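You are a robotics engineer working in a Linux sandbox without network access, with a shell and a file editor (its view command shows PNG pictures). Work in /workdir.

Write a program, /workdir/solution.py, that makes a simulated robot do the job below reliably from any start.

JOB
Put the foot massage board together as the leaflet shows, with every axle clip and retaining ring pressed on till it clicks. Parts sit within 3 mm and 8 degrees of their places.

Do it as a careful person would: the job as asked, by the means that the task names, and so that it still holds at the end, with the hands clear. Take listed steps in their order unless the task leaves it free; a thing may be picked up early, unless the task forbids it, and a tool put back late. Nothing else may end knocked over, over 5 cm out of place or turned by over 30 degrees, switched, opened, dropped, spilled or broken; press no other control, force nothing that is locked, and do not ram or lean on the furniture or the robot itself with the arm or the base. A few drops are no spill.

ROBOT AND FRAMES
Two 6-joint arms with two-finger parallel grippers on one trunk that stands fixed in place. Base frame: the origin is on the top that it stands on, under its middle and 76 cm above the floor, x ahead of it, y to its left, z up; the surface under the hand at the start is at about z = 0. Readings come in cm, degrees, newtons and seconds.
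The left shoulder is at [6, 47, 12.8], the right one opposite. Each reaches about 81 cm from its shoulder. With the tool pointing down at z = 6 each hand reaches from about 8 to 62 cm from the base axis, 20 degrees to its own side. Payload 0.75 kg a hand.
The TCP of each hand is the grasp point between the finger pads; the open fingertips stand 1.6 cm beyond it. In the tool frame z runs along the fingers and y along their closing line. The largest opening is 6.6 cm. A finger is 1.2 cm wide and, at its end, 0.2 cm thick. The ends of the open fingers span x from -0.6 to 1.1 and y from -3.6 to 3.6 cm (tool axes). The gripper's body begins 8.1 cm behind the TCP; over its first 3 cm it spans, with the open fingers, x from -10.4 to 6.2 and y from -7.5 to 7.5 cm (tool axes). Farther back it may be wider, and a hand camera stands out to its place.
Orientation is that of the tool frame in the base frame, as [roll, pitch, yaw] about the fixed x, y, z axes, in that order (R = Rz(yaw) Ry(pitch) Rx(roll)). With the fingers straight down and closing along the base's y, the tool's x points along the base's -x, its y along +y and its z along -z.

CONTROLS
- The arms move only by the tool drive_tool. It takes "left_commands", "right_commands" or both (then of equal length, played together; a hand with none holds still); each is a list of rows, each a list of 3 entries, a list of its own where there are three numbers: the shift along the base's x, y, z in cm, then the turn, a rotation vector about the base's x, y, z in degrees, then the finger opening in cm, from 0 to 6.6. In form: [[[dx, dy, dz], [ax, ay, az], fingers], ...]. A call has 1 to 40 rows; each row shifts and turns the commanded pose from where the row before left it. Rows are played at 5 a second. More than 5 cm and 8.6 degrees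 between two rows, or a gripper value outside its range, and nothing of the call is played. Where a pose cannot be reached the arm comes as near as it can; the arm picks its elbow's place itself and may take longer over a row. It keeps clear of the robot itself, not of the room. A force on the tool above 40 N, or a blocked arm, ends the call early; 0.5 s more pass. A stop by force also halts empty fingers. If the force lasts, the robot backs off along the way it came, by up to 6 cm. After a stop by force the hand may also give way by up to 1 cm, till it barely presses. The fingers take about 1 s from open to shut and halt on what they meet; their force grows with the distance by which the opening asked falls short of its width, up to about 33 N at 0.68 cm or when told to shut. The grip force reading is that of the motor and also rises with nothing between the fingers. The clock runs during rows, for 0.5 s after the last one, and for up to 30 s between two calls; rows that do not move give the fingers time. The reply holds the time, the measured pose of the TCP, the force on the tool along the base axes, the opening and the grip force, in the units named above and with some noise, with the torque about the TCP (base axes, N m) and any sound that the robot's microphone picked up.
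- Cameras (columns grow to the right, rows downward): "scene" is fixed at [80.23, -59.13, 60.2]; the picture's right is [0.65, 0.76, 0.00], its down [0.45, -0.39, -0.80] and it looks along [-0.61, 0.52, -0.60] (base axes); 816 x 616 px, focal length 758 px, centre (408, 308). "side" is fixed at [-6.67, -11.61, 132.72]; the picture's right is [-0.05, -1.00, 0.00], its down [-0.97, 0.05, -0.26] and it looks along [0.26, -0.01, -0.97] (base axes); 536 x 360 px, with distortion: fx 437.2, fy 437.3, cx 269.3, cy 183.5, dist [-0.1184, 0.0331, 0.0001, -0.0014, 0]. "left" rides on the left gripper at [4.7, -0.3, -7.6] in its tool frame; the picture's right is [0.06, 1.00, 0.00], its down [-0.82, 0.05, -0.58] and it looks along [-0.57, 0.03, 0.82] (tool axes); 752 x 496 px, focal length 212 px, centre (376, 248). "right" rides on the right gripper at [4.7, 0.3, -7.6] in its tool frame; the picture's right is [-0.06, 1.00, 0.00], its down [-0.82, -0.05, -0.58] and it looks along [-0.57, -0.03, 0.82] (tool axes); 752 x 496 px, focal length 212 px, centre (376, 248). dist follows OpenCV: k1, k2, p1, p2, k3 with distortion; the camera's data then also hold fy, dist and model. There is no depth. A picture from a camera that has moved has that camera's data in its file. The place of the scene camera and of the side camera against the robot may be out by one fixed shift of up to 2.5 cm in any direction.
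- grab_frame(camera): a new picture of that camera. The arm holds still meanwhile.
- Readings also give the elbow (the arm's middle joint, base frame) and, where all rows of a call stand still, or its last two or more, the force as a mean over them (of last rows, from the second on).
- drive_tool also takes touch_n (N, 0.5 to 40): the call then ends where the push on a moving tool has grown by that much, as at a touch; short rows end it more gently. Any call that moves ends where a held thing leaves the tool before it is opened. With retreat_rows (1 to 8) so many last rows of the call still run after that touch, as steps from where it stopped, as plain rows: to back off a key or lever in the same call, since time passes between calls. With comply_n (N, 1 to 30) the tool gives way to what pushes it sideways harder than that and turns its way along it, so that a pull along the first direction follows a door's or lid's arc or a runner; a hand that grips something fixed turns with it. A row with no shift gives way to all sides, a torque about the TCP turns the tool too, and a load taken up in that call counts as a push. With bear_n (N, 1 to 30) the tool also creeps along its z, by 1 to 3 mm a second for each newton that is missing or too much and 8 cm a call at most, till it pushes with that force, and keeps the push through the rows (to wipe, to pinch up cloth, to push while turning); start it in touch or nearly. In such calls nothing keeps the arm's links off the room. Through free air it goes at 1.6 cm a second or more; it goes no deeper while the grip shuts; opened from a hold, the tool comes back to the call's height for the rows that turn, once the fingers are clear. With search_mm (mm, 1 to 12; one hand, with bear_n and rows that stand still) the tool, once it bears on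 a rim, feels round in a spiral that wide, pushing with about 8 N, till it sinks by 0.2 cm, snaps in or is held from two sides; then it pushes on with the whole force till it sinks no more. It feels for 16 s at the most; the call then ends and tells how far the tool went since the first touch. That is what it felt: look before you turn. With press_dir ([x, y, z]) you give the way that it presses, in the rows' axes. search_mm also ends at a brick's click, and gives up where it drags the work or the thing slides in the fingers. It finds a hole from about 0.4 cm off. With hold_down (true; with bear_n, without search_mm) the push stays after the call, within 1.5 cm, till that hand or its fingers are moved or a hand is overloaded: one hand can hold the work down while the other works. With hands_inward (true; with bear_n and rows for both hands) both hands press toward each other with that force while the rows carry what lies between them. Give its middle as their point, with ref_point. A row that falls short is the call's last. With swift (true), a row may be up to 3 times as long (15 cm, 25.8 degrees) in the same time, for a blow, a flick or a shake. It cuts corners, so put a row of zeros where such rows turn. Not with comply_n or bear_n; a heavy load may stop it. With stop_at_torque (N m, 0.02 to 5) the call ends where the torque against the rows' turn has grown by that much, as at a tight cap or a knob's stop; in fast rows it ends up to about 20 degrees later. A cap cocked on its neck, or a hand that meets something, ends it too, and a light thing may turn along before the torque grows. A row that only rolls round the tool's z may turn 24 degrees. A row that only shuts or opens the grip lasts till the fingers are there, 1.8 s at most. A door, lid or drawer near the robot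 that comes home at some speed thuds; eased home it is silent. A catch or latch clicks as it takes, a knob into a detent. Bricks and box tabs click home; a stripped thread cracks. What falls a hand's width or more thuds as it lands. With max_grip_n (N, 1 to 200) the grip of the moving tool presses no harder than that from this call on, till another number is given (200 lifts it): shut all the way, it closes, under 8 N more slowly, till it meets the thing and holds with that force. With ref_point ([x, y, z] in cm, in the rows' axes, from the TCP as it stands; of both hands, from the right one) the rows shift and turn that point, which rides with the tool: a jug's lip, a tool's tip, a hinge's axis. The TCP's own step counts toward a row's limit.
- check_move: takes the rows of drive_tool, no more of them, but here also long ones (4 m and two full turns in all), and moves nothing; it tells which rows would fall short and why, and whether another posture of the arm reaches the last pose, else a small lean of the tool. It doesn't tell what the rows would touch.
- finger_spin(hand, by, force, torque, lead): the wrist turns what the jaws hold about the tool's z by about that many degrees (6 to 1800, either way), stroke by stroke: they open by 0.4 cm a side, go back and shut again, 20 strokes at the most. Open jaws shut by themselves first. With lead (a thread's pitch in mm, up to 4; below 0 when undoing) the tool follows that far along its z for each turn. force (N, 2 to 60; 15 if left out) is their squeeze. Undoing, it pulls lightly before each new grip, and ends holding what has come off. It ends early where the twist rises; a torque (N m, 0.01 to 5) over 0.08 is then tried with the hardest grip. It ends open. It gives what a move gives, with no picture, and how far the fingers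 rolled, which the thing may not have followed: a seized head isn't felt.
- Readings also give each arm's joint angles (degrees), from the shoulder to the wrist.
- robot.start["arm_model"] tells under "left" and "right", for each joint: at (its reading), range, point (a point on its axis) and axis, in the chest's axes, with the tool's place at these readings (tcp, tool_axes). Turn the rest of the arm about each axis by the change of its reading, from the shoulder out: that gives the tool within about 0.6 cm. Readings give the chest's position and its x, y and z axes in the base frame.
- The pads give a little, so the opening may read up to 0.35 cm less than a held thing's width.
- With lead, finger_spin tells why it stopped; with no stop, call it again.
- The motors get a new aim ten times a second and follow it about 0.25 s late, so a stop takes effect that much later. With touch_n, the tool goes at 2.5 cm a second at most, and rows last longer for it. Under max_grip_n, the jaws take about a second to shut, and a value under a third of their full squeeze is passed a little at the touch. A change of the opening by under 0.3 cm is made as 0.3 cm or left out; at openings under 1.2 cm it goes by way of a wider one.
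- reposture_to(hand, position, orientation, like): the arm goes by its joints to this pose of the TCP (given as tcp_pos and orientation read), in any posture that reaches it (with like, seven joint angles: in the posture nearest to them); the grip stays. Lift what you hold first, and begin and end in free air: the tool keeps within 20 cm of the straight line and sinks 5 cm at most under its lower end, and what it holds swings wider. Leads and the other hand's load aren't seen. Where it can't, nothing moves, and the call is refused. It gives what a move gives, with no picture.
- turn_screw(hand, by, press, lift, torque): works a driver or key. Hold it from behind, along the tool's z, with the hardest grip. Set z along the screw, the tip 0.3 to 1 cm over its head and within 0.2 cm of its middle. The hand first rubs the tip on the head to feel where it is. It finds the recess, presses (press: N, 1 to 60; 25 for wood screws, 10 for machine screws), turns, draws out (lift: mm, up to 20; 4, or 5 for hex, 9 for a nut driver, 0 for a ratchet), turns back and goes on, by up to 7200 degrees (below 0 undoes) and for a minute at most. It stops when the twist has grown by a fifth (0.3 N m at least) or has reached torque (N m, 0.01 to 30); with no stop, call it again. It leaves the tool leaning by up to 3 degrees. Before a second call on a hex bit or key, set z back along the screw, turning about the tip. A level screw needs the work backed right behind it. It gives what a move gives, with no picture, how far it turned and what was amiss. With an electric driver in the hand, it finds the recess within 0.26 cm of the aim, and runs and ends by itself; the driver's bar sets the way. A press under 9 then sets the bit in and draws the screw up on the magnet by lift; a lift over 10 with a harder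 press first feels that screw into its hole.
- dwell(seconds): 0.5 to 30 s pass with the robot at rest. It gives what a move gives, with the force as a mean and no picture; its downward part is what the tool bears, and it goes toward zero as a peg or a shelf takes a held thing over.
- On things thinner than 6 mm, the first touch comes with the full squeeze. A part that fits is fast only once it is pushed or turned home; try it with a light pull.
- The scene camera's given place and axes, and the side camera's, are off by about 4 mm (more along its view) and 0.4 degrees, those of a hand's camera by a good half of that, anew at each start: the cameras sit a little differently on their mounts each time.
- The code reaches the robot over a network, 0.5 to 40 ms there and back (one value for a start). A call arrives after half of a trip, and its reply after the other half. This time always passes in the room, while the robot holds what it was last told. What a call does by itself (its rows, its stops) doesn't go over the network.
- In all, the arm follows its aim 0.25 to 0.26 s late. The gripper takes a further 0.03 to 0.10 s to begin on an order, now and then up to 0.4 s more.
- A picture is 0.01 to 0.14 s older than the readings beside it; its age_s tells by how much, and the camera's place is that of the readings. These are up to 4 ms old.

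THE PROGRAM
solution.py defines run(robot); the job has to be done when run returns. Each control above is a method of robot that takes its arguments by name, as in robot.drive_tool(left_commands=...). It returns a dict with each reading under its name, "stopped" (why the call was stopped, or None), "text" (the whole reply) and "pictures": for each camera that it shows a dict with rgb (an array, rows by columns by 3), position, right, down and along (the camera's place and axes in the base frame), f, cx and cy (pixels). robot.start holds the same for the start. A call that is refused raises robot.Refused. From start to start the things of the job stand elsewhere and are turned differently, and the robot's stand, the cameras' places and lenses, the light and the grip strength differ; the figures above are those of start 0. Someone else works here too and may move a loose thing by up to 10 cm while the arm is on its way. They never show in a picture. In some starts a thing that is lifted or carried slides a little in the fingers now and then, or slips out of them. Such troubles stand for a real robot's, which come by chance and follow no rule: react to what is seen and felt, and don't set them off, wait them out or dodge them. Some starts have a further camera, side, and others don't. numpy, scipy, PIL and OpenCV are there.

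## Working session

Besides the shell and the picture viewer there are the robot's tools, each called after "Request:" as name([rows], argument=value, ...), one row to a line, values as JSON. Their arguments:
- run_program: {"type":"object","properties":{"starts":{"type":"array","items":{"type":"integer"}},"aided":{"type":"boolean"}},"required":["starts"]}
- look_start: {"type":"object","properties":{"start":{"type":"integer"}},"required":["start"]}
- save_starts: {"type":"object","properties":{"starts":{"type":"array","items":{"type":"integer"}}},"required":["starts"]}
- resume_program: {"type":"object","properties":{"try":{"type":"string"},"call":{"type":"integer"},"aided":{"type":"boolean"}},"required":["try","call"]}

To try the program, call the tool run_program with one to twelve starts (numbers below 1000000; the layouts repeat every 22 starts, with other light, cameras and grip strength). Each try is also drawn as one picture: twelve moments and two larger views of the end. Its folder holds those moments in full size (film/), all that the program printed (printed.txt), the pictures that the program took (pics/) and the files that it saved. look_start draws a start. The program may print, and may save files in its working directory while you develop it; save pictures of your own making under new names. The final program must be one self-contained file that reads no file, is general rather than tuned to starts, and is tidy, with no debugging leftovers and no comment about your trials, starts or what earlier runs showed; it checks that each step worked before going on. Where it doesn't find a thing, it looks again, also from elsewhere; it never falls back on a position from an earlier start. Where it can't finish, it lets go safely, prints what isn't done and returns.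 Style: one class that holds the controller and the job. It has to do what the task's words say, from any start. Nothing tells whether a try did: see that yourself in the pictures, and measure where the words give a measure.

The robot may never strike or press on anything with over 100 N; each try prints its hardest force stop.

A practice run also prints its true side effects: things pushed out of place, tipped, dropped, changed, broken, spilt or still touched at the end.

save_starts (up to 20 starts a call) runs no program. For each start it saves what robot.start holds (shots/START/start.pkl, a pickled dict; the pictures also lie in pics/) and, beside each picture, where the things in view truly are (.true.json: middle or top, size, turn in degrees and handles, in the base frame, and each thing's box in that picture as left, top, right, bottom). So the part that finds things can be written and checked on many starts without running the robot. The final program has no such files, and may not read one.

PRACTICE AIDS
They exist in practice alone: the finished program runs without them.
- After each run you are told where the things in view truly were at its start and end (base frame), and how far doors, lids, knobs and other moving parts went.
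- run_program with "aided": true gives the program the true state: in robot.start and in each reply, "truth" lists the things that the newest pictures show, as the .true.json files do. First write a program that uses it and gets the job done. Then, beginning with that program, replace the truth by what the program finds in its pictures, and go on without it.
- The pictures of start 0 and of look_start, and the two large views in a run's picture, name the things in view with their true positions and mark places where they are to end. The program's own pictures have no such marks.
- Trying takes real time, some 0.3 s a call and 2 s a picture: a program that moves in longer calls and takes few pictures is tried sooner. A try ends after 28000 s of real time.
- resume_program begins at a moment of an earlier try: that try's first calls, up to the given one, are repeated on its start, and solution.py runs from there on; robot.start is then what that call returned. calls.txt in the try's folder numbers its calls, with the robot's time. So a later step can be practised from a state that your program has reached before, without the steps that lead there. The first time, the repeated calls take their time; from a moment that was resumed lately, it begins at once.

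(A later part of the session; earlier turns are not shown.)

Request:
run_program(starts=[1034,1035,1036,1037,1038,1039,1040,1041,1042,1043,1044,1045])

```text
start 1034: the program ran to its end; ended at 742 s after 545 calls; force stops 0; side effects: none; picture: runs/034_start1034/film.png
truly, at the start (base frame, cm): massage board middle [33.9, -12.8, 2.4], turned -87.0 degrees; ribbed roller middle [36.5, 10.2, 2.8], turned -84.0 degrees; fluted roller middle [35.7, 18.2, 2.8], turned -84.0 degrees; large steel ball middle [26.0, -32.8, 2.7], turned -90.0 degrees; large steel ball middle [26.0, -45.2, 2.7], turned -90.0 degrees; small steel ball middle [25.9, -39.0, 2.3], turned -90.0 degrees; small steel ball middle [26.4, -42.0, 2.3], turned 153.0 degrees; axle clip middle [25.0, 19.6, 1.8], turned 6.0 degrees; axle clip middle [25.4, 15.2, 1.8], turned 6.0 degrees; axle clip middle [25.8, 10.9, 1.8], turned 6.0 degrees; axle clip middle [26.3, 6.5, 1.8], turned 6.0 degrees; large retaining ring middle [33.5, -33.4, 1.8], turned -90.0 degrees; large retaining ring middle [42.8, -41.3, 1.8], turned 175.0 degrees; small retaining ring middle [43.2, -33.2, 1.7], turned 162.0 degrees; small retaining ring middle [32.7, -45.0, 1.7], turned -90.0 degrees; table box left latch middle [33.7, -52.7, 11.9], turned to 148.0 degrees (shut 0.0, open 150.0)
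truly, at the end (base frame, cm): massage board middle [33.8, -12.8, 2.4], turned -87.0 degrees; ribbed roller middle [33.3, -2.8, 4.1], turned -88.0 degrees; fluted roller middle [33.6, -9.3, 4.1], turned 92.0 degrees; large steel ball middle [37.7, -16.2, 3.8], turned -87.0 degrees; large steel ball middle [30.6, -23.2, 3.8], turned -102.0 degrees; small steel ball middle [38.0, -22.8, 3.4], turned -74.0 degrees; small steel ball middle [30.3, -16.5, 3.4], turned 129.0 degrees; axle clip middle [28.0, -3.0, 4.4], turned 92.0 degrees; axle clip middle [28.3, -9.5, 4.4], turned -87.0 degrees; axle clip middle [39.1, -9.1, 4.4], turned 92.0 degrees; axle clip middle [38.8, -2.6, 4.4], turned -88.0 degrees; large retaining ring middle [37.7, -16.2, 3.9], turned -72.0 degrees; large retaining ring middle [30.6, -23.1, 3.9], turned 115.0 degrees; small retaining ring middle [30.3, -16.6, 3.5], turned -137.0 degrees; small retaining ring middle [38.0, -22.8, 3.5], turned -69.0 degrees; table box left latch middle [33.7, -52.7, 11.9], turned to 148.0 degrees (shut 0.0, open 150.0)
truly, parts that move: table box left latch turns from 0 (shut) to 150 (open) degrees: 148 at the start, 148 to 148 on the way, 148 at the end

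start 1035: the program ran to its end; ended at 804 s after 568 calls; force stops 0; side effects: none; picture: runs/034_start1035/film.png
truly, at the start (base frame, cm): massage board middle [26.6, -13.1, 2.4], turned 88.0 degrees; ribbed roller middle [30.7, 8.8, 2.8], turned -89.0 degrees; fluted roller middle [30.5, 16.8, 2.8], turned -89.0 degrees; large steel ball middle [21.0, -32.8, 2.7], turned -90.0 degrees; large steel ball middle [21.0, -45.2, 2.7], turned -90.0 degrees; small steel ball middle [21.0, -39.0, 2.3], turned -90.0 degrees; small steel ball middle [28.5, -39.0, 2.3], turned -90.0 degrees; axle clip middle [20.0, 19.0, 1.8], turned 1.0 degrees; axle clip middle [20.1, 14.6, 1.8], turned 1.0 degrees; axle clip middle [20.2, 10.2, 1.8], turned 1.0 degrees; axle clip middle [20.3, 5.8, 1.8], turned 1.0 degrees; large retaining ring middle [28.5, -33.4, 1.8], turned -90.0 degrees; large retaining ring middle [35.5, -44.6, 1.8], turned -90.0 degrees; small retaining ring middle [37.0, -37.6, 1.7], turned -13.0 degrees; small retaining ring middle [27.7, -45.0, 1.7], turned -90.0 degrees; shorts middle [48.9, 55.9, 1.0], its own corners (two of the hem, then the upper outer ends) [[22.7, 65.6, 0.2], [27.7, 42.5, 0.2], [74.2, 48.8, 1.4], [68.7, 68.6, 0.2]], the middle of its top edge [72.2, 57.0, 0.6], 49% lying open
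truly, at the end (base frame, cm): massage board middle [26.5, -13.2, 2.4], turned 87.0 degrees; ribbed roller middle [26.1, -23.2, 4.1], turned -93.0 degrees; fluted roller middle [26.3, -16.7, 4.1], turned 87.0 degrees; large steel ball middle [23.0, -9.4, 3.8], turned -77.0 degrees; large steel ball middle [30.7, -3.1, 3.8], turned -88.0 degrees; small steel ball middle [23.3, -2.9, 3.4], turned -32.0 degrees; small steel ball middle [30.4, -9.7, 3.4], turned -62.0 degrees; axle clip middle [31.8, -16.9, 4.4], turned -93.0 degrees; axle clip middle [21.0, -16.4, 4.4], turned -93.0 degrees; axle clip middle [31.5, -23.4, 4.4], turned 87.0 degrees; axle clip middle [20.7, -22.9, 4.4], turned -93.0 degrees; large retaining ring middle [23.0, -9.4, 3.9], turned -22.0 degrees; large retaining ring middle [30.7, -3.1, 3.9], turned -122.0 degrees; small retaining ring middle [30.4, -9.7, 3.5], turned 0.0 degrees; small retaining ring middle [23.3, -2.8, 3.4], turned -132.0 degrees; table box left latch middle [28.7, -52.7, 11.9], turned to 148.0 degrees (shut 0.0, open 150.0)
truly, parts that move: table box left latch turns from 0 (shut) to 150 (open) degrees: 148 at the start, 148 to 148 on the way, 148 at the end

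start 1036: the program ran to its end; ended at 761 s after 560 calls; force stops 0; side effects: none; picture: runs/034_start1036/film.png
truly, at the start (base frame, cm): massage board middle [30.3, -18.5, 2.4], turned -95.0 degrees; ribbed roller middle [31.7, 5.5, 2.8], turned -83.0 degrees; fluted roller middle [30.7, 13.5, 2.8], turned -83.0 degrees; large steel ball middle [21.0, -37.8, 2.7], turned -90.0 degrees; large steel ball middle [21.0, -50.2, 2.7], turned -90.0 degrees; small steel ball middle [21.0, -44.0, 2.3], turned -90.0 degrees; small steel ball middle [28.5, -44.0, 2.3], turned -90.0 degrees; axle clip middle [20.0, 14.7, 1.8], turned 7.0 degrees; axle clip middle [20.5, 10.3, 1.8], turned 7.0 degrees; axle clip middle [21.1, 5.9, 1.8], turned 7.0 degrees; axle clip middle [21.6, 1.6, 1.8], turned 7.0 degrees; large retaining ring middle [28.5, -38.4, 1.8], turned -90.0 degrees; large retaining ring middle [38.3, -48.8, 1.8], turned -176.0 degrees; small retaining ring middle [35.9, -40.0, 1.7], turned -90.0 degrees; small retaining ring middle [27.7, -50.0, 1.7], turned -90.0 degrees; roller board middle [27.8, 9.0, 0.7], turned -83.0 degrees
truly, at the end (base frame, cm): massage board middle [30.3, -18.5, 2.4], turned -95.0 degrees; ribbed roller middle [31.0, -8.6, 4.1], turned -95.0 degrees; fluted roller middle [30.6, -15.0, 4.1], turned 85.0 degrees; large steel ball middle [33.6, -22.4, 3.8], turned -79.0 degrees; large steel ball middle [25.7, -28.4, 3.8], turned -77.0 degrees; small steel ball middle [33.1, -29.0, 3.4], turned -49.0 degrees; small steel ball middle [26.3, -21.8, 3.4], turned -79.0 degrees; axle clip middle [25.2, -14.6, 4.4], turned -95.0 degrees; axle clip middle [35.9, -15.5, 4.4], turned 85.0 degrees; axle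 clip middle [25.7, -8.1, 4.4], turned -95.0 degrees; axle clip middle [36.5, -9.0, 4.4], turned -95.0 degrees; large retaining ring middle [33.6, -22.4, 3.9], turned -24.0 degrees; large retaining ring middle [25.7, -28.4, 3.9], turned 47.0 degrees; small retaining ring middle [26.3, -21.8, 3.5], turned -20.0 degrees; small retaining ring middle [33.1, -29.0, 3.5], turned -18.0 degrees; table box left latch middle [28.7, -57.7, 11.9], turned to 148.0 degrees (shut 0.0, open 150.0)
truly, parts that move: table box left latch turns from 0 (shut) to 150 (open) degrees: 148 at the start, 148 to 148 on the way, 148 at the end

start 1037: the simulator could not run this start; take another

start 1038: the program ran to its end; ended at 800 s after 564 calls; force stops 0; side effects: none; picture: runs/034_start1038/film.png
truly, at the start (base frame, cm): massage board middle [26.1, -21.2, 2.4], turned -179.0 degrees; ribbed roller middle [31.6, 2.7, 2.8], turned -93.0 degrees; fluted roller middle [32.0, 10.7, 2.8], turned -93.0 degrees; large steel ball middle [21.0, -37.8, 2.7], turned -90.0 degrees; large steel ball middle [21.0, -50.2, 2.7], turned -90.0 degrees; small steel ball middle [21.0, -44.0, 2.3], turned -90.0 degrees; small steel ball middle [28.5, -44.0, 2.3], turned -90.0 degrees; axle clip middle [19.8, 13.4, 1.6], turned 147.0 degrees; axle clip middle [21.5, 9.4, 1.8], turned -3.0 degrees; axle clip middle [21.2, 5.0, 1.8], turned -3.0 degrees; axle clip middle [21.0, 0.6, 1.8], turned -3.0 degrees; large retaining ring middle [28.5, -38.4, 1.8], turned -90.0 degrees; large retaining ring middle [35.5, -49.6, 1.8], turned -90.0 degrees; small retaining ring middle [35.9, -40.0, 1.7], turned -90.0 degrees; small retaining ring middle [27.7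, -50.0, 1.7], turned -90.0 degrees; table box left latch middle [28.7, -57.7, 11.9], turned to 148.0 degrees (shut 0.0, open 150.0)
truly, at the end (base frame, cm): massage board middle [26.1, -21.3, 2.4], turned -180.0 degrees; ribbed roller middle [36.1, -21.2, 4.1], turned 1.0 degrees; fluted roller middle [29.7, -21.2, 4.1], turned 0.0 degrees; large steel ball middle [22.5, -25.1, 3.8], turned -75.0 degrees; large steel ball middle [15.9, -17.8, 3.8], turned -41.0 degrees; small steel ball middle [16.0, -25.0, 3.4], turned -15.0 degrees; small steel ball middle [22.5, -17.7, 3.4], turned -76.0 degrees; axle clip middle [29.6, -15.9, 4.4], turned 0.0 degrees; axle clip middle [29.7, -26.7, 4.4], turned 1.0 degrees; axle clip middle [36.1, -15.8, 4.4], turned -179.0 degrees; axle clip middle [36.2, -26.6, 4.4], turned 1.0 degrees; large retaining ring middle [22.6, -25.0, 3.9], turned -14.0 degrees; large retaining ring middle [15.9, -17.7, 3.9], turned -95.0 degrees; small retaining ring middle [22.5, -17.6, 3.5], turned -5.0 degrees; small retaining ring middle [16.0, -25.1, 3.5], turned -48.0 degrees; table box left latch middle [28.7, -57.7, 11.9], turned to 148.0 degrees (shut 0.0, open 150.0)
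truly, parts that move: table box left latch turns from 0 (shut) to 150 (open) degrees: 148 at the start, 148 to 148 on the way, 148 at the end

start 1039: the program ran to its end; ended at 964 s after 613 calls; force stops 0; side effects: none; picture: runs/034_start1039/film.png
truly, at the start (base frame, cm): massage board middle [33.5, -18.8, 2.4], turned -92.0 degrees; ribbed roller middle [36.2, 3.8, 2.8], turned -84.0 degrees; fluted roller middle [35.4, 11.7, 2.8], turned -84.0 degrees; large steel ball middle [26.0, -37.8, 2.7], turned -90.0 degrees; large steel ball middle [26.0, -50.2, 2.7], turned -90.0 degrees; small steel ball middle [24.4, -45.4, 2.3], turned -106.0 degrees; small steel ball middle [33.5, -44.0, 2.3], turned -90.0 degrees; axle clip middle [24.7, 13.2, 1.8], turned 6.0 degrees; axle clip middle [23.6, 9.8, 1.6], turned -178.0 degrees; axle clip middle [25.6, 4.4, 1.8], turned 6.0 degrees; axle clip middle [26.0, 0.1, 1.8], turned 6.0 degrees; large retaining ring middle [33.5, -38.4, 1.8], turned -90.0 degrees; large retaining ring middle [41.6, -47.2, 1.8], turned 132.0 degrees; small retaining ring middle [40.9, -37.7, 1.7], turned 165.0 degrees; small retaining ring middle [32.7, -50.0, 1.7], turned -90.0 degrees; table box left latch middle [33.7, -57.7, 11.9], turned to 148.0 degrees (shut 0.0, open 150.0)
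truly, at the end (base frame, cm): massage board middle [33.5, -18.8, 2.4], turned -92.0 degrees; ribbed roller middle [33.9, -8.8, 4.1], turned -92.0 degrees; fluted roller middle [33.7, -15.3, 4.1], turned 88.0 degrees; large steel ball middle [37.0, -22.6, 3.8], turned -64.0 degrees; large steel ball middle [10.7, -8.8, 1.8], turned -95.0 degrees; small steel ball middle [24.4, -45.4, 2.3], turned -106.0 degrees; small steel ball middle [33.5, -44.0, 2.3], turned -90.0 degrees; axle clip middle [39.0, -15.5, 4.4], turned 88.0 degrees; axle clip middle [28.2, -15.1, 4.4], turned -92.0 degrees; axle clip middle [28.5, -8.6, 4.4], turned -92.0 degrees; axle clip middle [39.3, -9.0, 4.4], turned 88.0 degrees; large retaining ring middle [33.5, -38.4, 1.8], turned -90.0 degrees; large retaining ring middle [41.6, -47.2, 1.8], turned 132.0 degrees; small retaining ring middle [40.9, -37.7, 1.7], turned 165.0 degrees; small retaining ring middle [32.7, -50.0, 1.7], turned -90.0 degrees; table box left latch middle [33.7, -57.7, 11.9], turned to 148.0 degrees (shut 0.0, open 150.0)
truly, parts that move: table box left latch turns from 0 (shut) to 150 (open) degrees: 148 at the start, 148 to 148 on the way, 148 at the end
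Not done (the hand met something on its way down): large steel ball, large steel ball, small steel ball, small steel ball, large retaining ring, large retaining ring, small retaining ring, small retaining ring

start 1040: the program ran to its end; ended at 714 s after 513 calls; force stops 0; side effects: none; picture: runs/034_start1040/film.png
truly, at the start (base frame, cm): massage board middle [29.7, -13.1, 2.4], turned -91.0 degrees; ribbed roller middle [30.9, 7.8, 2.8], turned -90.0 degrees; fluted roller middle [30.9, 15.8, 2.8], turned -90.0 degrees; large steel ball middle [21.1, -32.8, 2.7], turned -93.0 degrees; large steel ball middle [20.5, -45.2, 2.7], turned -93.0 degrees; small steel ball middle [20.8, -39.0, 2.3], turned -93.0 degrees; small steel ball middle [28.2, -39.4, 2.3], turned -93.0 degrees; axle clip middle [20.4, 18.4, 1.8], turned 0.0 degrees; axle clip middle [20.4, 14.0, 1.8], turned 0.0 degrees; axle clip middle [20.4, 9.6, 1.8], turned 0.0 degrees; axle clip middle [20.3, 5.2, 1.8], turned 0.0 degrees; large retaining ring middle [28.5, -33.8, 1.8], turned -93.0 degrees; large retaining ring middle [34.5, -48.1, 1.8], turned 74.0 degrees; small retaining ring middle [35.4, -37.1, 1.7], turned -82.0 degrees; small retaining ring middle [27.2, -45.3, 1.7], turned -93.0 degrees; table box left latch middle [28.7, -52.7, 11.9], turned to 148.0 degrees (shut 0.0, open 150.0)
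truly, at the end (base frame, cm): massage board middle [29.7, -13.1, 2.4], turned -91.0 degrees; ribbed roller middle [29.8, -3.1, 4.1], turned -91.0 degrees; fluted roller middle [29.9, -9.7, 4.1], turned -91.0 degrees; large steel ball middle [33.3, -16.8, 3.8], turned -94.0 degrees; large steel ball middle [25.8, -23.2, 3.8], turned -100.0 degrees; small steel ball middle [33.2, -23.4, 3.4], turned -110.0 degrees; small steel ball middle [25.9, -16.7, 3.4], turned -64.0 degrees; axle clip middle [24.4, -3.0, 4.4], turned 89.0 degrees; axle clip middle [24.3, -9.5, 4.4], turned -91.0 degrees; axle clip middle [35.1, -9.7, 4.4], turned 89.0 degrees; axle clip middle [35.2, -3.2, 4.4], turned 89.0 degrees; large retaining ring middle [33.3, -16.8, 3.9], turned -14.0 degrees; large retaining ring middle [25.8, -23.3, 3.9], turned 41.0 degrees; small retaining ring middle [25.9, -16.7, 3.5], turned -36.0 degrees; small retaining ring middle [33.2, -23.4, 3.5], turned 159.0 degrees; table box left latch middle [28.7, -52.7, 11.9], turned to 148.0 degrees (shut 0.0, open 150.0)
truly, parts that move: table box left latch turns from 0 (shut) to 150 (open) degrees: 148 at the start, 148 to 148 on the way, 148 at the end

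start 1041: the program ran to its end; ended at 757 s after 544 calls; force stops 0; side effects: none; picture: runs/034_start1041/film.png
truly, at the start (base frame, cm): massage board middle [21.8, -17.5, 2.4], turned -2.0 degrees; ribbed roller middle [31.6, 10.6, 2.8], turned -87.0 degrees; fluted roller middle [31.2, 18.6, 2.8], turned -87.0 degrees; large steel ball middle [21.0, -32.8, 2.7], turned -90.0 degrees; large steel ball middle [21.0, -45.2, 2.7], turned -90.0 degrees; small steel ball middle [21.0, -39.0, 2.3], turned -90.0 degrees; small steel ball middle [28.5, -39.0, 2.3], turned -90.0 degrees; axle clip middle [18.8, 19.7, 1.6], turned 164.0 degrees; axle clip middle [20.8, 16.2, 1.8], turned 3.0 degrees; axle clip middle [21.0, 11.8, 1.8], turned 3.0 degrees; axle clip middle [21.2, 7.4, 1.8], turned 3.0 degrees; large retaining ring middle [28.5, -33.4, 1.8], turned -90.0 degrees; large retaining ring middle [38.7, -45.4, 1.8], turned 92.0 degrees; small retaining ring middle [35.9, -35.0, 1.7], turned -90.0 degrees; small retaining ring middle [27.7, -45.0, 1.7], turned -90.0 degrees; table box left latch middle [28.7, -52.7, 11.9], turned to 148.0 degrees (shut 0.0, open 150.0)
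truly, at the end (base frame, cm): massage board middle [21.8, -17.5, 2.4], turned -2.0 degrees; ribbed roller middle [11.8, -17.3, 4.1], turned -2.0 degrees; fluted roller middle [18.3, -17.4, 4.1], turned 178.0 degrees; large steel ball middle [25.5, -13.9, 3.8], turned -76.0 degrees; large steel ball middle [31.8, -21.5, 3.8], turned -101.0 degrees; small steel ball middle [25.3, -21.3, 3.4], turned -91.0 degrees; small steel ball middle [32.0, -14.1, 3.4], turned -61.0 degrees; axle clip middle [18.1, -22.8, 4.4], turned -2.0 degrees; axle clip middle [18.4, -12.0, 4.4], turned -1.0 degrees; axle clip middle [11.6, -22.6, 4.4], turned -2.0 degrees; axle clip middle [11.9, -11.9, 4.4], turned -2.0 degrees; large retaining ring middle [25.5, -13.9, 3.9], turned -47.0 degrees; large retaining ring middle [31.8, -21.5, 3.9], turned 102.0 degrees; small retaining ring middle [25.3, -21.3, 3.5], turned -35.0 degrees; small retaining ring middle [32.1, -14.1, 3.5], turned -59.0 degrees; table box left latch middle [28.7, -52.7, 11.9], turned to 148.0 degrees (shut 0.0, open 150.0)
truly, parts that move: table box left latch turns from 0 (shut) to 150 (open) degrees: 148 at the start, 148 to 148 on the way, 148 at the end

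start 1042: the program ran to its end; ended at 789 s after 568 calls; force stops 0; side effects: none; picture: runs/034_start1042/film.png
truly, at the start (base frame, cm): massage board middle [30.3, -12.0, 2.4], turned -92.0 degrees; ribbed roller middle [32.0, 9.1, 2.8], turned -90.0 degrees; fluted roller middle [32.0, 17.1, 2.8], turned -90.0 degrees; large steel ball middle [21.1, -32.8, 2.7], turned -81.0 degrees; large steel ball middle [21.0, -45.2, 2.7], turned -90.0 degrees; small steel ball middle [21.0, -39.0, 2.3], turned -90.0 degrees; small steel ball middle [28.5, -39.0, 2.3], turned -90.0 degrees; axle clip middle [21.5, 19.6, 1.8], turned 0.0 degrees; axle clip middle [21.5, 15.2, 1.8], turned 0.0 degrees; axle clip middle [21.5, 10.8, 1.8], turned 0.0 degrees; axle clip middle [20.8, 5.9, 1.6], turned -65.0 degrees; large retaining ring middle [28.5, -33.4, 1.8], turned -90.0 degrees; large retaining ring middle [35.9, -42.1, 1.8], turned 178.0 degrees; small retaining ring middle [37.5, -31.2, 1.7], turned -89.0 degrees; small retaining ring middle [27.7, -45.0, 1.7], turned -90.0 degrees; table box left latch middle [28.7, -52.7, 11.9], turned to 148.0 degrees (shut 0.0, open 150.0)
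truly, at the end (base frame, cm): massage board middle [30.3, -12.0, 2.4], turned -92.0 degrees; ribbed roller middle [30.7, -2.0, 4.1], turned -92.0 degrees; fluted roller middle [30.4, -8.5, 4.1], turned -92.0 degrees; large steel ball middle [33.9, -15.7, 3.8], turned -82.0 degrees; large steel ball middle [26.3, -22.1, 3.8], turned -86.0 degrees; small steel ball middle [33.7, -22.3, 3.4], turned -46.0 degrees; small steel ball middle [26.5, -15.5, 3.4], turned -61.0 degrees; axle clip middle [25.2, -1.8, 4.4], turned 88.0 degrees; axle clip middle [35.8, -8.7, 4.4], turned 89.0 degrees; axle clip middle [36.0, -2.2, 4.4], turned 88.0 degrees; axle clip middle [25.0, -8.3, 4.4], turned 87.0 degrees; large retaining ring middle [33.9, -15.7, 3.9], turned -44.0 degrees; large retaining ring middle [26.3, -22.1, 3.9], turned -124.0 degrees; small retaining ring middle [26.5, -15.5, 3.5], turned -69.0 degrees; small retaining ring middle [33.7, -22.3, 3.5], turned -78.0 degrees; table box left latch middle [28.7, -52.7, 11.9], turned to 148.0 degrees (shut 0.0, open 150.0)
truly, parts that move: table box left latch turns from 0 (shut) to 150 (open) degrees: 148 at the start, 148 to 148 on the way, 148 at the end

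start 1043: the program ran to its end; ended at 826 s after 571 calls; force stops 0; side effects: none; picture: runs/034_start1043/film.png
truly, at the start (base frame, cm): massage board middle [29.4, -15.6, 2.4], turned -164.0 degrees; ribbed roller middle [36.1, 9.2, 2.8], turned -88.0 degrees; fluted roller middle [35.8, 17.1, 2.8], turned -88.0 degrees; large steel ball middle [26.0, -32.8, 2.7], turned -90.0 degrees; large steel ball middle [26.0, -45.2, 2.7], turned -90.0 degrees; small steel ball middle [26.0, -39.0, 2.3], turned -90.0 degrees; small steel ball middle [33.5, -39.0, 2.3], turned -90.0 degrees; axle clip middle [25.2, 19.2, 1.8], turned 2.0 degrees; axle clip middle [25.3, 14.8, 1.8], turned 2.0 degrees; axle clip middle [25.5, 10.4, 1.8], turned 2.0 degrees; axle clip middle [25.7, 6.1, 1.8], turned 2.0 degrees; large retaining ring middle [33.5, -33.4, 1.8], turned -90.0 degrees; large retaining ring middle [40.5, -44.6, 1.8], turned -90.0 degrees; small retaining ring middle [42.9, -37.0, 1.7], turned 128.0 degrees; small retaining ring middle [32.7, -45.0, 1.7], turned -90.0 degrees; table box left latch middle [33.7, -52.7, 11.9], turned to 148.0 degrees (shut 0.0, open 150.0)
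truly, at the end (base frame, cm): massage board middle [29.3, -15.3, 2.4], turned -163.0 degrees; ribbed roller middle [38.9, -12.5, 4.1], turned 17.0 degrees; fluted roller middle [32.7, -14.4, 4.1], turned -163.0 degrees; large steel ball middle [26.9, -19.9, 3.8], turned -74.0 degrees; large steel ball middle [18.4, -14.7, 3.8], turned -103.0 degrees; small steel ball middle [24.8, -12.8, 3.4], turned -59.0 degrees; small steel ball middle [20.6, -21.7, 3.4], turned -59.0 degrees; axle clip middle [31.1, -9.1, 4.4], turned 16.0 degrees; axle clip middle [37.3, -7.3, 4.4], turned 17.0 degrees; axle clip middle [34.2, -19.5, 4.4], turned 17.0 degrees; axle clip middle [40.5, -17.6, 4.4], turned 17.0 degrees; large retaining ring middle [26.9, -19.9, 3.9], turned -42.0 degrees; large retaining ring middle [18.5, -14.7, 3.9], turned -88.0 degrees; small retaining ring middle [24.8, -12.8, 3.5], turned -155.0 degrees; small retaining ring middle [20.6, -21.8, 3.5], turned -54.0 degrees; table box left latch middle [33.7, -52.7, 11.9], turned to 148.0 degrees (shut 0.0, open 150.0)
truly, parts that move: table box left latch turns from 0 (shut) to 150 (open) degrees: 148 at the start, 148 to 148 on the way, 148 at the end

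start 1044: the program ran to its end; ended at 1053 s after 731 calls; force stops 0; side effects: none; picture: runs/034_start1044/film.png
truly, at the start (base frame, cm): massage board middle [30.0, -3.2, 2.4], turned 95.0 degrees; ribbed roller middle [37.7, 19.4, 2.8], turned -90.0 degrees; fluted roller middle [37.8, 27.4, 2.8], turned -90.0 degrees; large steel ball middle [29.5, -32.2, 2.7], turned 154.0 degrees; large steel ball middle [26.0, -35.2, 2.7], turned -90.0 degrees; small steel ball middle [26.0, -29.0, 2.3], turned -90.0 degrees; small steel ball middle [33.5, -29.0, 2.3], turned -89.0 degrees; axle clip middle [27.3, 29.9, 1.8], turned 0.0 degrees; axle clip middle [27.3, 25.5, 1.8], turned 0.0 degrees; axle clip middle [27.2, 21.1, 1.8], turned 0.0 degrees; axle clip middle [24.2, 17.5, 1.6], turned 85.0 degrees; large retaining ring middle [33.5, -23.4, 1.8], turned -90.0 degrees; large retaining ring middle [43.4, -33.3, 1.8], turned 135.0 degrees; small retaining ring middle [42.8, -22.6, 1.7], turned 142.0 degrees; small retaining ring middle [32.7, -35.0, 1.7], turned -90.0 degrees; table box left latch middle [33.7, -42.7, 11.9], turned to 148.0 degrees (shut 0.0, open 150.0)
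truly, at the end (base frame, cm): massage board middle [29.9, -3.2, 2.4], turned 94.0 degrees; ribbed roller middle [30.8, -13.1, 4.1], turned -85.0 degrees; fluted roller middle [30.1, -6.7, 4.1], turned -85.0 degrees; large steel ball middle [26.0, 0.0, 3.8], turned -126.0 degrees; large steel ball middle [32.9, 7.3, 3.8], turned -54.0 degrees; small steel ball middle [33.4, 0.7, 3.4], turned -40.0 degrees; small steel ball middle [25.4, 6.7, 3.4], turned 92.0 degrees; axle clip middle [25.3, -13.6, 4.4], turned -86.0 degrees; axle clip middle [36.1, -12.8, 4.4], turned -86.0 degrees; axle clip middle [24.8, -7.1, 4.4], turned 95.0 degrees; axle clip middle [35.6, -6.3, 4.4], turned -86.0 degrees; large retaining ring middle [26.0, 0.1, 3.9], turned -53.0 degrees; large retaining ring middle [32.8, 7.2, 3.9], turned -100.0 degrees; small retaining ring middle [25.5, 6.7, 3.5], turned 170.0 degrees; small retaining ring middle [33.3, 0.7, 3.5], turned -13.0 degrees; table box left latch middle [33.7, -42.7, 11.9], turned to 148.0 degrees (shut 0.0, open 150.0)
truly, parts that move: table box left latch turns from 0 (shut) to 150 (open) degrees: 148 at the start, 148 to 148 on the way, 148 at the end

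start 1045: the program ran to its end; ended at 750 s after 523 calls; force stops 0; side effects: none; picture: runs/034_start1045/film.png
truly, at the start (base frame, cm): massage board middle [30.7, -13.8, 2.4], turned -89.0 degrees; ribbed roller middle [31.8, 9.2, 2.8], turned -88.0 degrees; fluted roller middle [31.5, 17.2, 2.8], turned -88.0 degrees; large steel ball middle [21.0, -32.8, 2.7], turned -90.0 degrees; large steel ball middle [21.0, -45.2, 2.7], turned -90.0 degrees; small steel ball middle [21.0, -39.0, 2.3], turned -90.0 degrees; small steel ball middle [28.5, -39.0, 2.3], turned -90.0 degrees; axle clip middle [20.9, 19.3, 1.8], turned 2.0 degrees; axle clip middle [21.1, 14.9, 1.8], turned 2.0 degrees; axle clip middle [18.8, 10.9, 1.6], turned -93.0 degrees; axle clip middle [21.4, 6.1, 1.8], turned 2.0 degrees; large retaining ring middle [28.5, -33.4, 1.8], turned -90.0 degrees; large retaining ring middle [37.6, -45.5, 1.8], turned -24.0 degrees; small retaining ring middle [38.9, -38.1, 1.7], turned 175.0 degrees; small retaining ring middle [27.7, -45.0, 1.7], turned -90.0 degrees; table box left latch middle [28.7, -52.7, 11.9], turned to 148.0 degrees (shut 0.0, open 150.0)
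truly, at the end (base frame, cm): massage board middle [30.7, -13.8, 2.4], turned -89.0 degrees; ribbed roller middle [30.5, -3.8, 4.1], turned -89.0 degrees; fluted roller middle [30.6, -10.3, 4.1], turned -89.0 degrees; large steel ball middle [34.5, -17.3, 3.8], turned -89.0 degrees; large steel ball middle [27.1, -24.1, 3.8], turned -84.0 degrees; small steel ball middle [34.6, -23.9, 3.4], turned -59.0 degrees; small steel ball middle [27.1, -17.5, 3.4], turned -75.0 degrees; axle clip middle [25.2, -3.9, 4.4], turned 90.0 degrees; axle clip middle [36.1, -10.2, 4.4], turned 91.0 degrees; axle clip middle [25.3, -10.4, 4.4], turned 89.0 degrees; axle clip middle [36.0, -3.7, 4.4], turned -90.0 degrees; large retaining ring middle [34.4, -17.3, 3.9], turned -42.0 degrees; large retaining ring middle [27.1, -24.0, 3.9], turned -10.0 degrees; small retaining ring middle [27.0, -17.4, 3.5], turned -112.0 degrees; small retaining ring middle [34.5, -23.9, 3.5], turned -95.0 degrees; table box left latch middle [28.7, -52.7, 11.9], turned to 148.0 degrees (shut 0.0, open 150.0)
truly, parts that move: table box left latch turns from 0 (shut) to 150 (open) degrees: 148 at the start, 148 to 148 on the way, 148 at the end
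```

```bash
cd /workdir && ls runs/034_start1039 && cat runs/034_start1039/printed.txt | head -50 && ls runs/034_start1039/pics | wc -l && wc -l src/*.py solution.py && diff solution.py versions/v7.py && echo same
```

```text
calls.txt
film
film.png
pics
printed.txt
solution.py
Not done (the hand met something on its way down): large steel ball, large steel ball, small steel ball, small steel ball, large retaining ring, large retaining ring, small retaining ring, small retaining ring
284
   127 src/a_geometry.py
   175 src/b_shapes.py
   172 src/c_vision.py
   130 src/d_search.py
    67 src/e_terrain.py
   483 src/f_class.py
   104 src/g_plan.py
   216 src/h_job.py
  1474 solution.py
  2948 total
same
```

```bash
cd /workdir && cat src/h_job.py
```

```text
    # ------------------------------------------------------------ handling the parts

    def check_grip(self, arm, slack=.3):
        """Raises InterruptedError, with the hand empty and open, unless it still holds its part."""
        if not -.55 < arm.gap - arm.held.width < slack:
            name, arm.held, self.doubtful = arm.held.kind.name, None, True
            self.grip(arm, arm.gap + GRIP_ROOM)
            raise InterruptedError(f"the {name} is not in the fingers")

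    def pick(self, plan):
        """Takes a loose part after a close look at it."""
        arm, part, kind = plan.arm, plan.part, plan.part.kind
        width, meant = kind.widths[plan.grasp], inv(kind.grasps[plan.grasp])
        self.grip(arm, WIDEST)
        self.travel(arm, moved(plan.tool, way_out(plan.tool) * 5))
        view = self.photograph(arm)
        self.see_board(view)
        found = refit([view], kind, part.pose, .6, part.tilt)
        if found.score < .4 or norm(found.change[:3]) > 1.3:
            raise InterruptedError(f"the {kind.name} is not where it was")
        tool = found.pose @ inv(part.pose) @ plan.tool
        if differ(tool, plan.tool) and np.isinf(self.rate(arm, tool[None], width, self.terrain(part))[0]):
            raise InterruptedError(f"the {kind.name} lies otherwise than it seemed")
        arm.opening = min(WIDEST, width + GRIP_ROOM)
        self.settle(arm, moved(tool, way_out(tool) * 2.4), .12)
        if self.lower(arm, tool, way_out(tool)) > .55:
            raise InterruptedError(f"the fingers did not get down round the {kind.name}")
        self.loose = [other for other in self.loose if other is not part]
        arm.held = Record(kind=kind, meant=meant, taken=meant, grip=meant, width=width, tries=0)
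        self.grip(arm, 0)
        arm.held.taken = arm.held.grip = inv(self.tool(arm)) @ tool @ meant
        arm.held.grip[1, 3] = 0
        self.check_grip(arm, slack=GRIP_ROOM - .1)
        self.back_out(arm)
        self.check_grip(arm)
        self.see_held(self.photograph(arm))

    def let_go(self, arm):
        """Opens the fingers and takes them up and away."""
        arm.held = None
        self.grip(arm, arm.gap + GRIP_ROOM)
        self.back_out(arm)
        self.grip(arm, WIDEST)

    def lay_down(self, arm, plan):
        """Sets the held part down on the table."""
        held, place = arm.held, plan.place @ plan.twin
        self.travel(arm, pose(3.5 * Z) @ place @ inv(held.grip))
        self.check_grip(arm)
        self.see_held(self.photograph(arm))
        tool = place @ inv(held.grip)
        self.settle(arm, pose(1.2 * Z) @ tool, .15)
        if self.lower(arm, pose(-.1 * Z) @ tool) > .8:
            raise InterruptedError(f"the {held.kind.name} did not get down to the table")
        lying = moved(plan.place, (self.tool(arm) @ held.grip - place)[:3, 3] * (1, 1, 0))
        self.loose.append(Record(kind=held.kind, pose=lying, tilt=held.kind.tips))
        self.let_go(arm)

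    def set_aside(self, arm):
        """Lets go of the held part on a bare spot, however it sits in the fingers."""
        terrain = self.terrain()
        spots = np.array([pose(spot + 4 * Z) for spot in self.free_spots(terrain)]).reshape(-1, 4, 4)
        tools = combined(spots, turns(Z, range(0, 360, 30)) @ DOWN)
        costs = self.rate(arm, tools, arm.held.width, terrain)
        if np.isfinite(costs).any() and self.setbacks < ATTEMPTS - 2:
            self.travel(arm, tools[costs.argmin()])
        self.doubtful = True
        self.lower(arm, moved(self.tool(arm), -self.tool(arm)[2, 3] * Z))
        self.let_go(arm)

    def insert(self, arm, seat):
        """Lines the held part up over its seat, lowers it, presses it home and lets it go."""
        held, kind = arm.held, arm.held.kind
        held.tries += 1
        tool = self.board @ seat @ inv(held.grip)
        way = Z + kind.slant * np.sign(seat[1, 3]) * self.board[:3, 1]
        self.travel(arm, moved(tool, (kind.entry + 2.8) * way))
        for lift, within in ((kind.entry + .6, .15), (kind.entry, .07)):
            self.check_grip(arm)
            view = self.photograph(arm)
            if not self.see_board(view):
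                self.find_board(arm)
                raise InterruptedError("the board is not where it was")
            self.see_held(view)
            before, tool = tool, view.board @ seat @ inv(held.grip)
            if norm((tool - before)[:3, 3]) > 1.5:
                raise InterruptedError(f"the {kind.name} is not over its seat")
            self.settle(arm, moved(tool, lift * way), within)
        if self.lower(arm, moved(tool, kind.drop * Z), way / norm(way)) > .6 and not self.clicked:
            raise InterruptedError(f"the {kind.name} did not go down into its seat")
        if kind.clicks:
            self.press(arm, PUSH_IN_GRIP)
        self.let_go(arm)

    def find_board(self, arm):
        """Looks for the board from above, round where it was."""
        middle = self.board[:3, 3] + PLATE_TOP * Z
        return any(self.see_board(view, search=True) for shift in (0 * X, 8 * Y, -8 * Y, -8 * X, 8 * X)
                   for view in self.look(arm, middle + shift, 28))

    def press_home(self, kind, seat):
        """Presses with the fingertips on a part that sits loosely on its seat."""
        tips, terrain = combined(seat @ kind.twins, kind.presses), self.terrain()
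        costs = np.array([self.rate(arm, pose(.3 * Z) @ self.board @ tips, kind.press_gap, terrain)
                          for arm in self.arms])
        if np.isinf(costs.min()):
            raise InterruptedError(f"the {kind.name} is out of reach")
        number, best = np.unravel_index(costs.argmin(), costs.shape)
        arm = self.arms[number]
        self.travel(arm, pose(4 * Z) @ self.board @ tips[best])
        view = self.photograph(arm)
        if not self.see_board(view):
            raise InterruptedError("the board is not where it was")
        tool = view.board @ tips[best]
        self.grip(arm, kind.press_gap)
        self.settle(arm, pose(1.2 * Z) @ tool, .07)
        self.lower(arm, tool)
        self.press(arm, PUSH_WITH_TIPS)
        self.back_out(arm)
        self.grip(arm, WIDEST)
        return True

    def recover(self):
        """Takes the hands up after a step that went wrong, but never a part that has clicked on."""
        self.setbacks += 1
        for arm in self.arms:
            if arm.held and self.clicked:
                arm.held = None
            with suppress(InterruptedError):
                if not arm.parked:
                    self.grip(arm, 0 if arm.held else arm.gap + GRIP_ROOM)
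                    self.back_out(arm, 4 if self.tool(arm)[2, 3] < 14 else 0)
            with suppress(InterruptedError):
                if arm.held:
                    self.check_grip(arm)
        self.doubtful |= not self.holder() and not self.clicked

    def holder(self):
        return next((arm for arm in self.arms if arm.held), None)

    # ------------------------------------------------------------ the job

    def advance(self, kind, seat):
        """Takes the next step towards filling a seat; true once it is filled."""
        if self.clicked:
            return True
        if not self.holder():
            if self.doubtful or not any(part.kind is kind for part in self.loose):
                self.look_again()
            plan = self.plan_pick(kind, seat)
            if plan is None:
                raise InterruptedError(f"no {kind.name} is in sight and in reach")
            self.pick(plan)
        arm = self.holder()
        plan = self.plan_put(arm, seat)
        if plan is None:
            self.set_aside(arm)
            return False
        if not plan.seated:
            self.lay_down(arm, plan)
            return False
        self.insert(arm, seat @ plan.twin)
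        if not self.clicked and not self.see_seated(self.photograph(arm), kind, seat):
            raise InterruptedError(f"the {kind.name} does not sit in its seat")
        for _ in range(2):
            if kind.clicks and not self.clicked:
                self.press_home(kind, seat)
        if kind.clicks and not self.clicked:
            raise InterruptedError(f"the {kind.name} did not click")
        return True

    def refasten(self):
        """Presses the clips and rings again as long as one that popped off has not clicked."""
        for kind, seat in self.mounted[::-1]:
            if self.loosened and kind.clicks and not self.holder():
                self.persist(self.press_home, kind, seat, attempts=2)
                self.loosened -= self.clicked

    def withdraw(self):
        """Sets down what is still held and parks both arms."""
        if self.holder():
            self.set_aside(self.holder())
        for arm in self.arms:
            self.park(arm)
        return True

    def persist(self, step, *arguments, attempts=ATTEMPTS):
        """Repeats a step until it reports success; gives the reason if it never does."""
        self.setbacks, self.clicked, reason = 0, False, "it took too many attempts"
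        for _ in range(attempts):
            try:
                if step(*arguments):
                    return None
            except (InterruptedError, ValueError, cv2.error) as error:
                reason = str(error)
                self.recover()
        return reason

    def run(self):
        """Mounts the parts in the leaflet's order, as far as it gets."""
        steps = [(kind, seat) for kind in KINDS for seat in kind.seats]
        reason = self.persist(self.survey)
        for kind, seat in steps:
            reason = reason or self.persist(self.advance, kind, seat)
            if not reason:
                self.mounted.append((kind, seat))
        self.refasten()
        self.persist(self.withdraw)
        if self.loosened:
            print("Not done: a clip or ring has popped off and did not click on again")
        if reason:
            print(f"Not done ({reason}):", ", ".join(kind.name for kind, _ in steps[len(self.mounted):]))


def run(robot):
    Assembly(robot).run()
```

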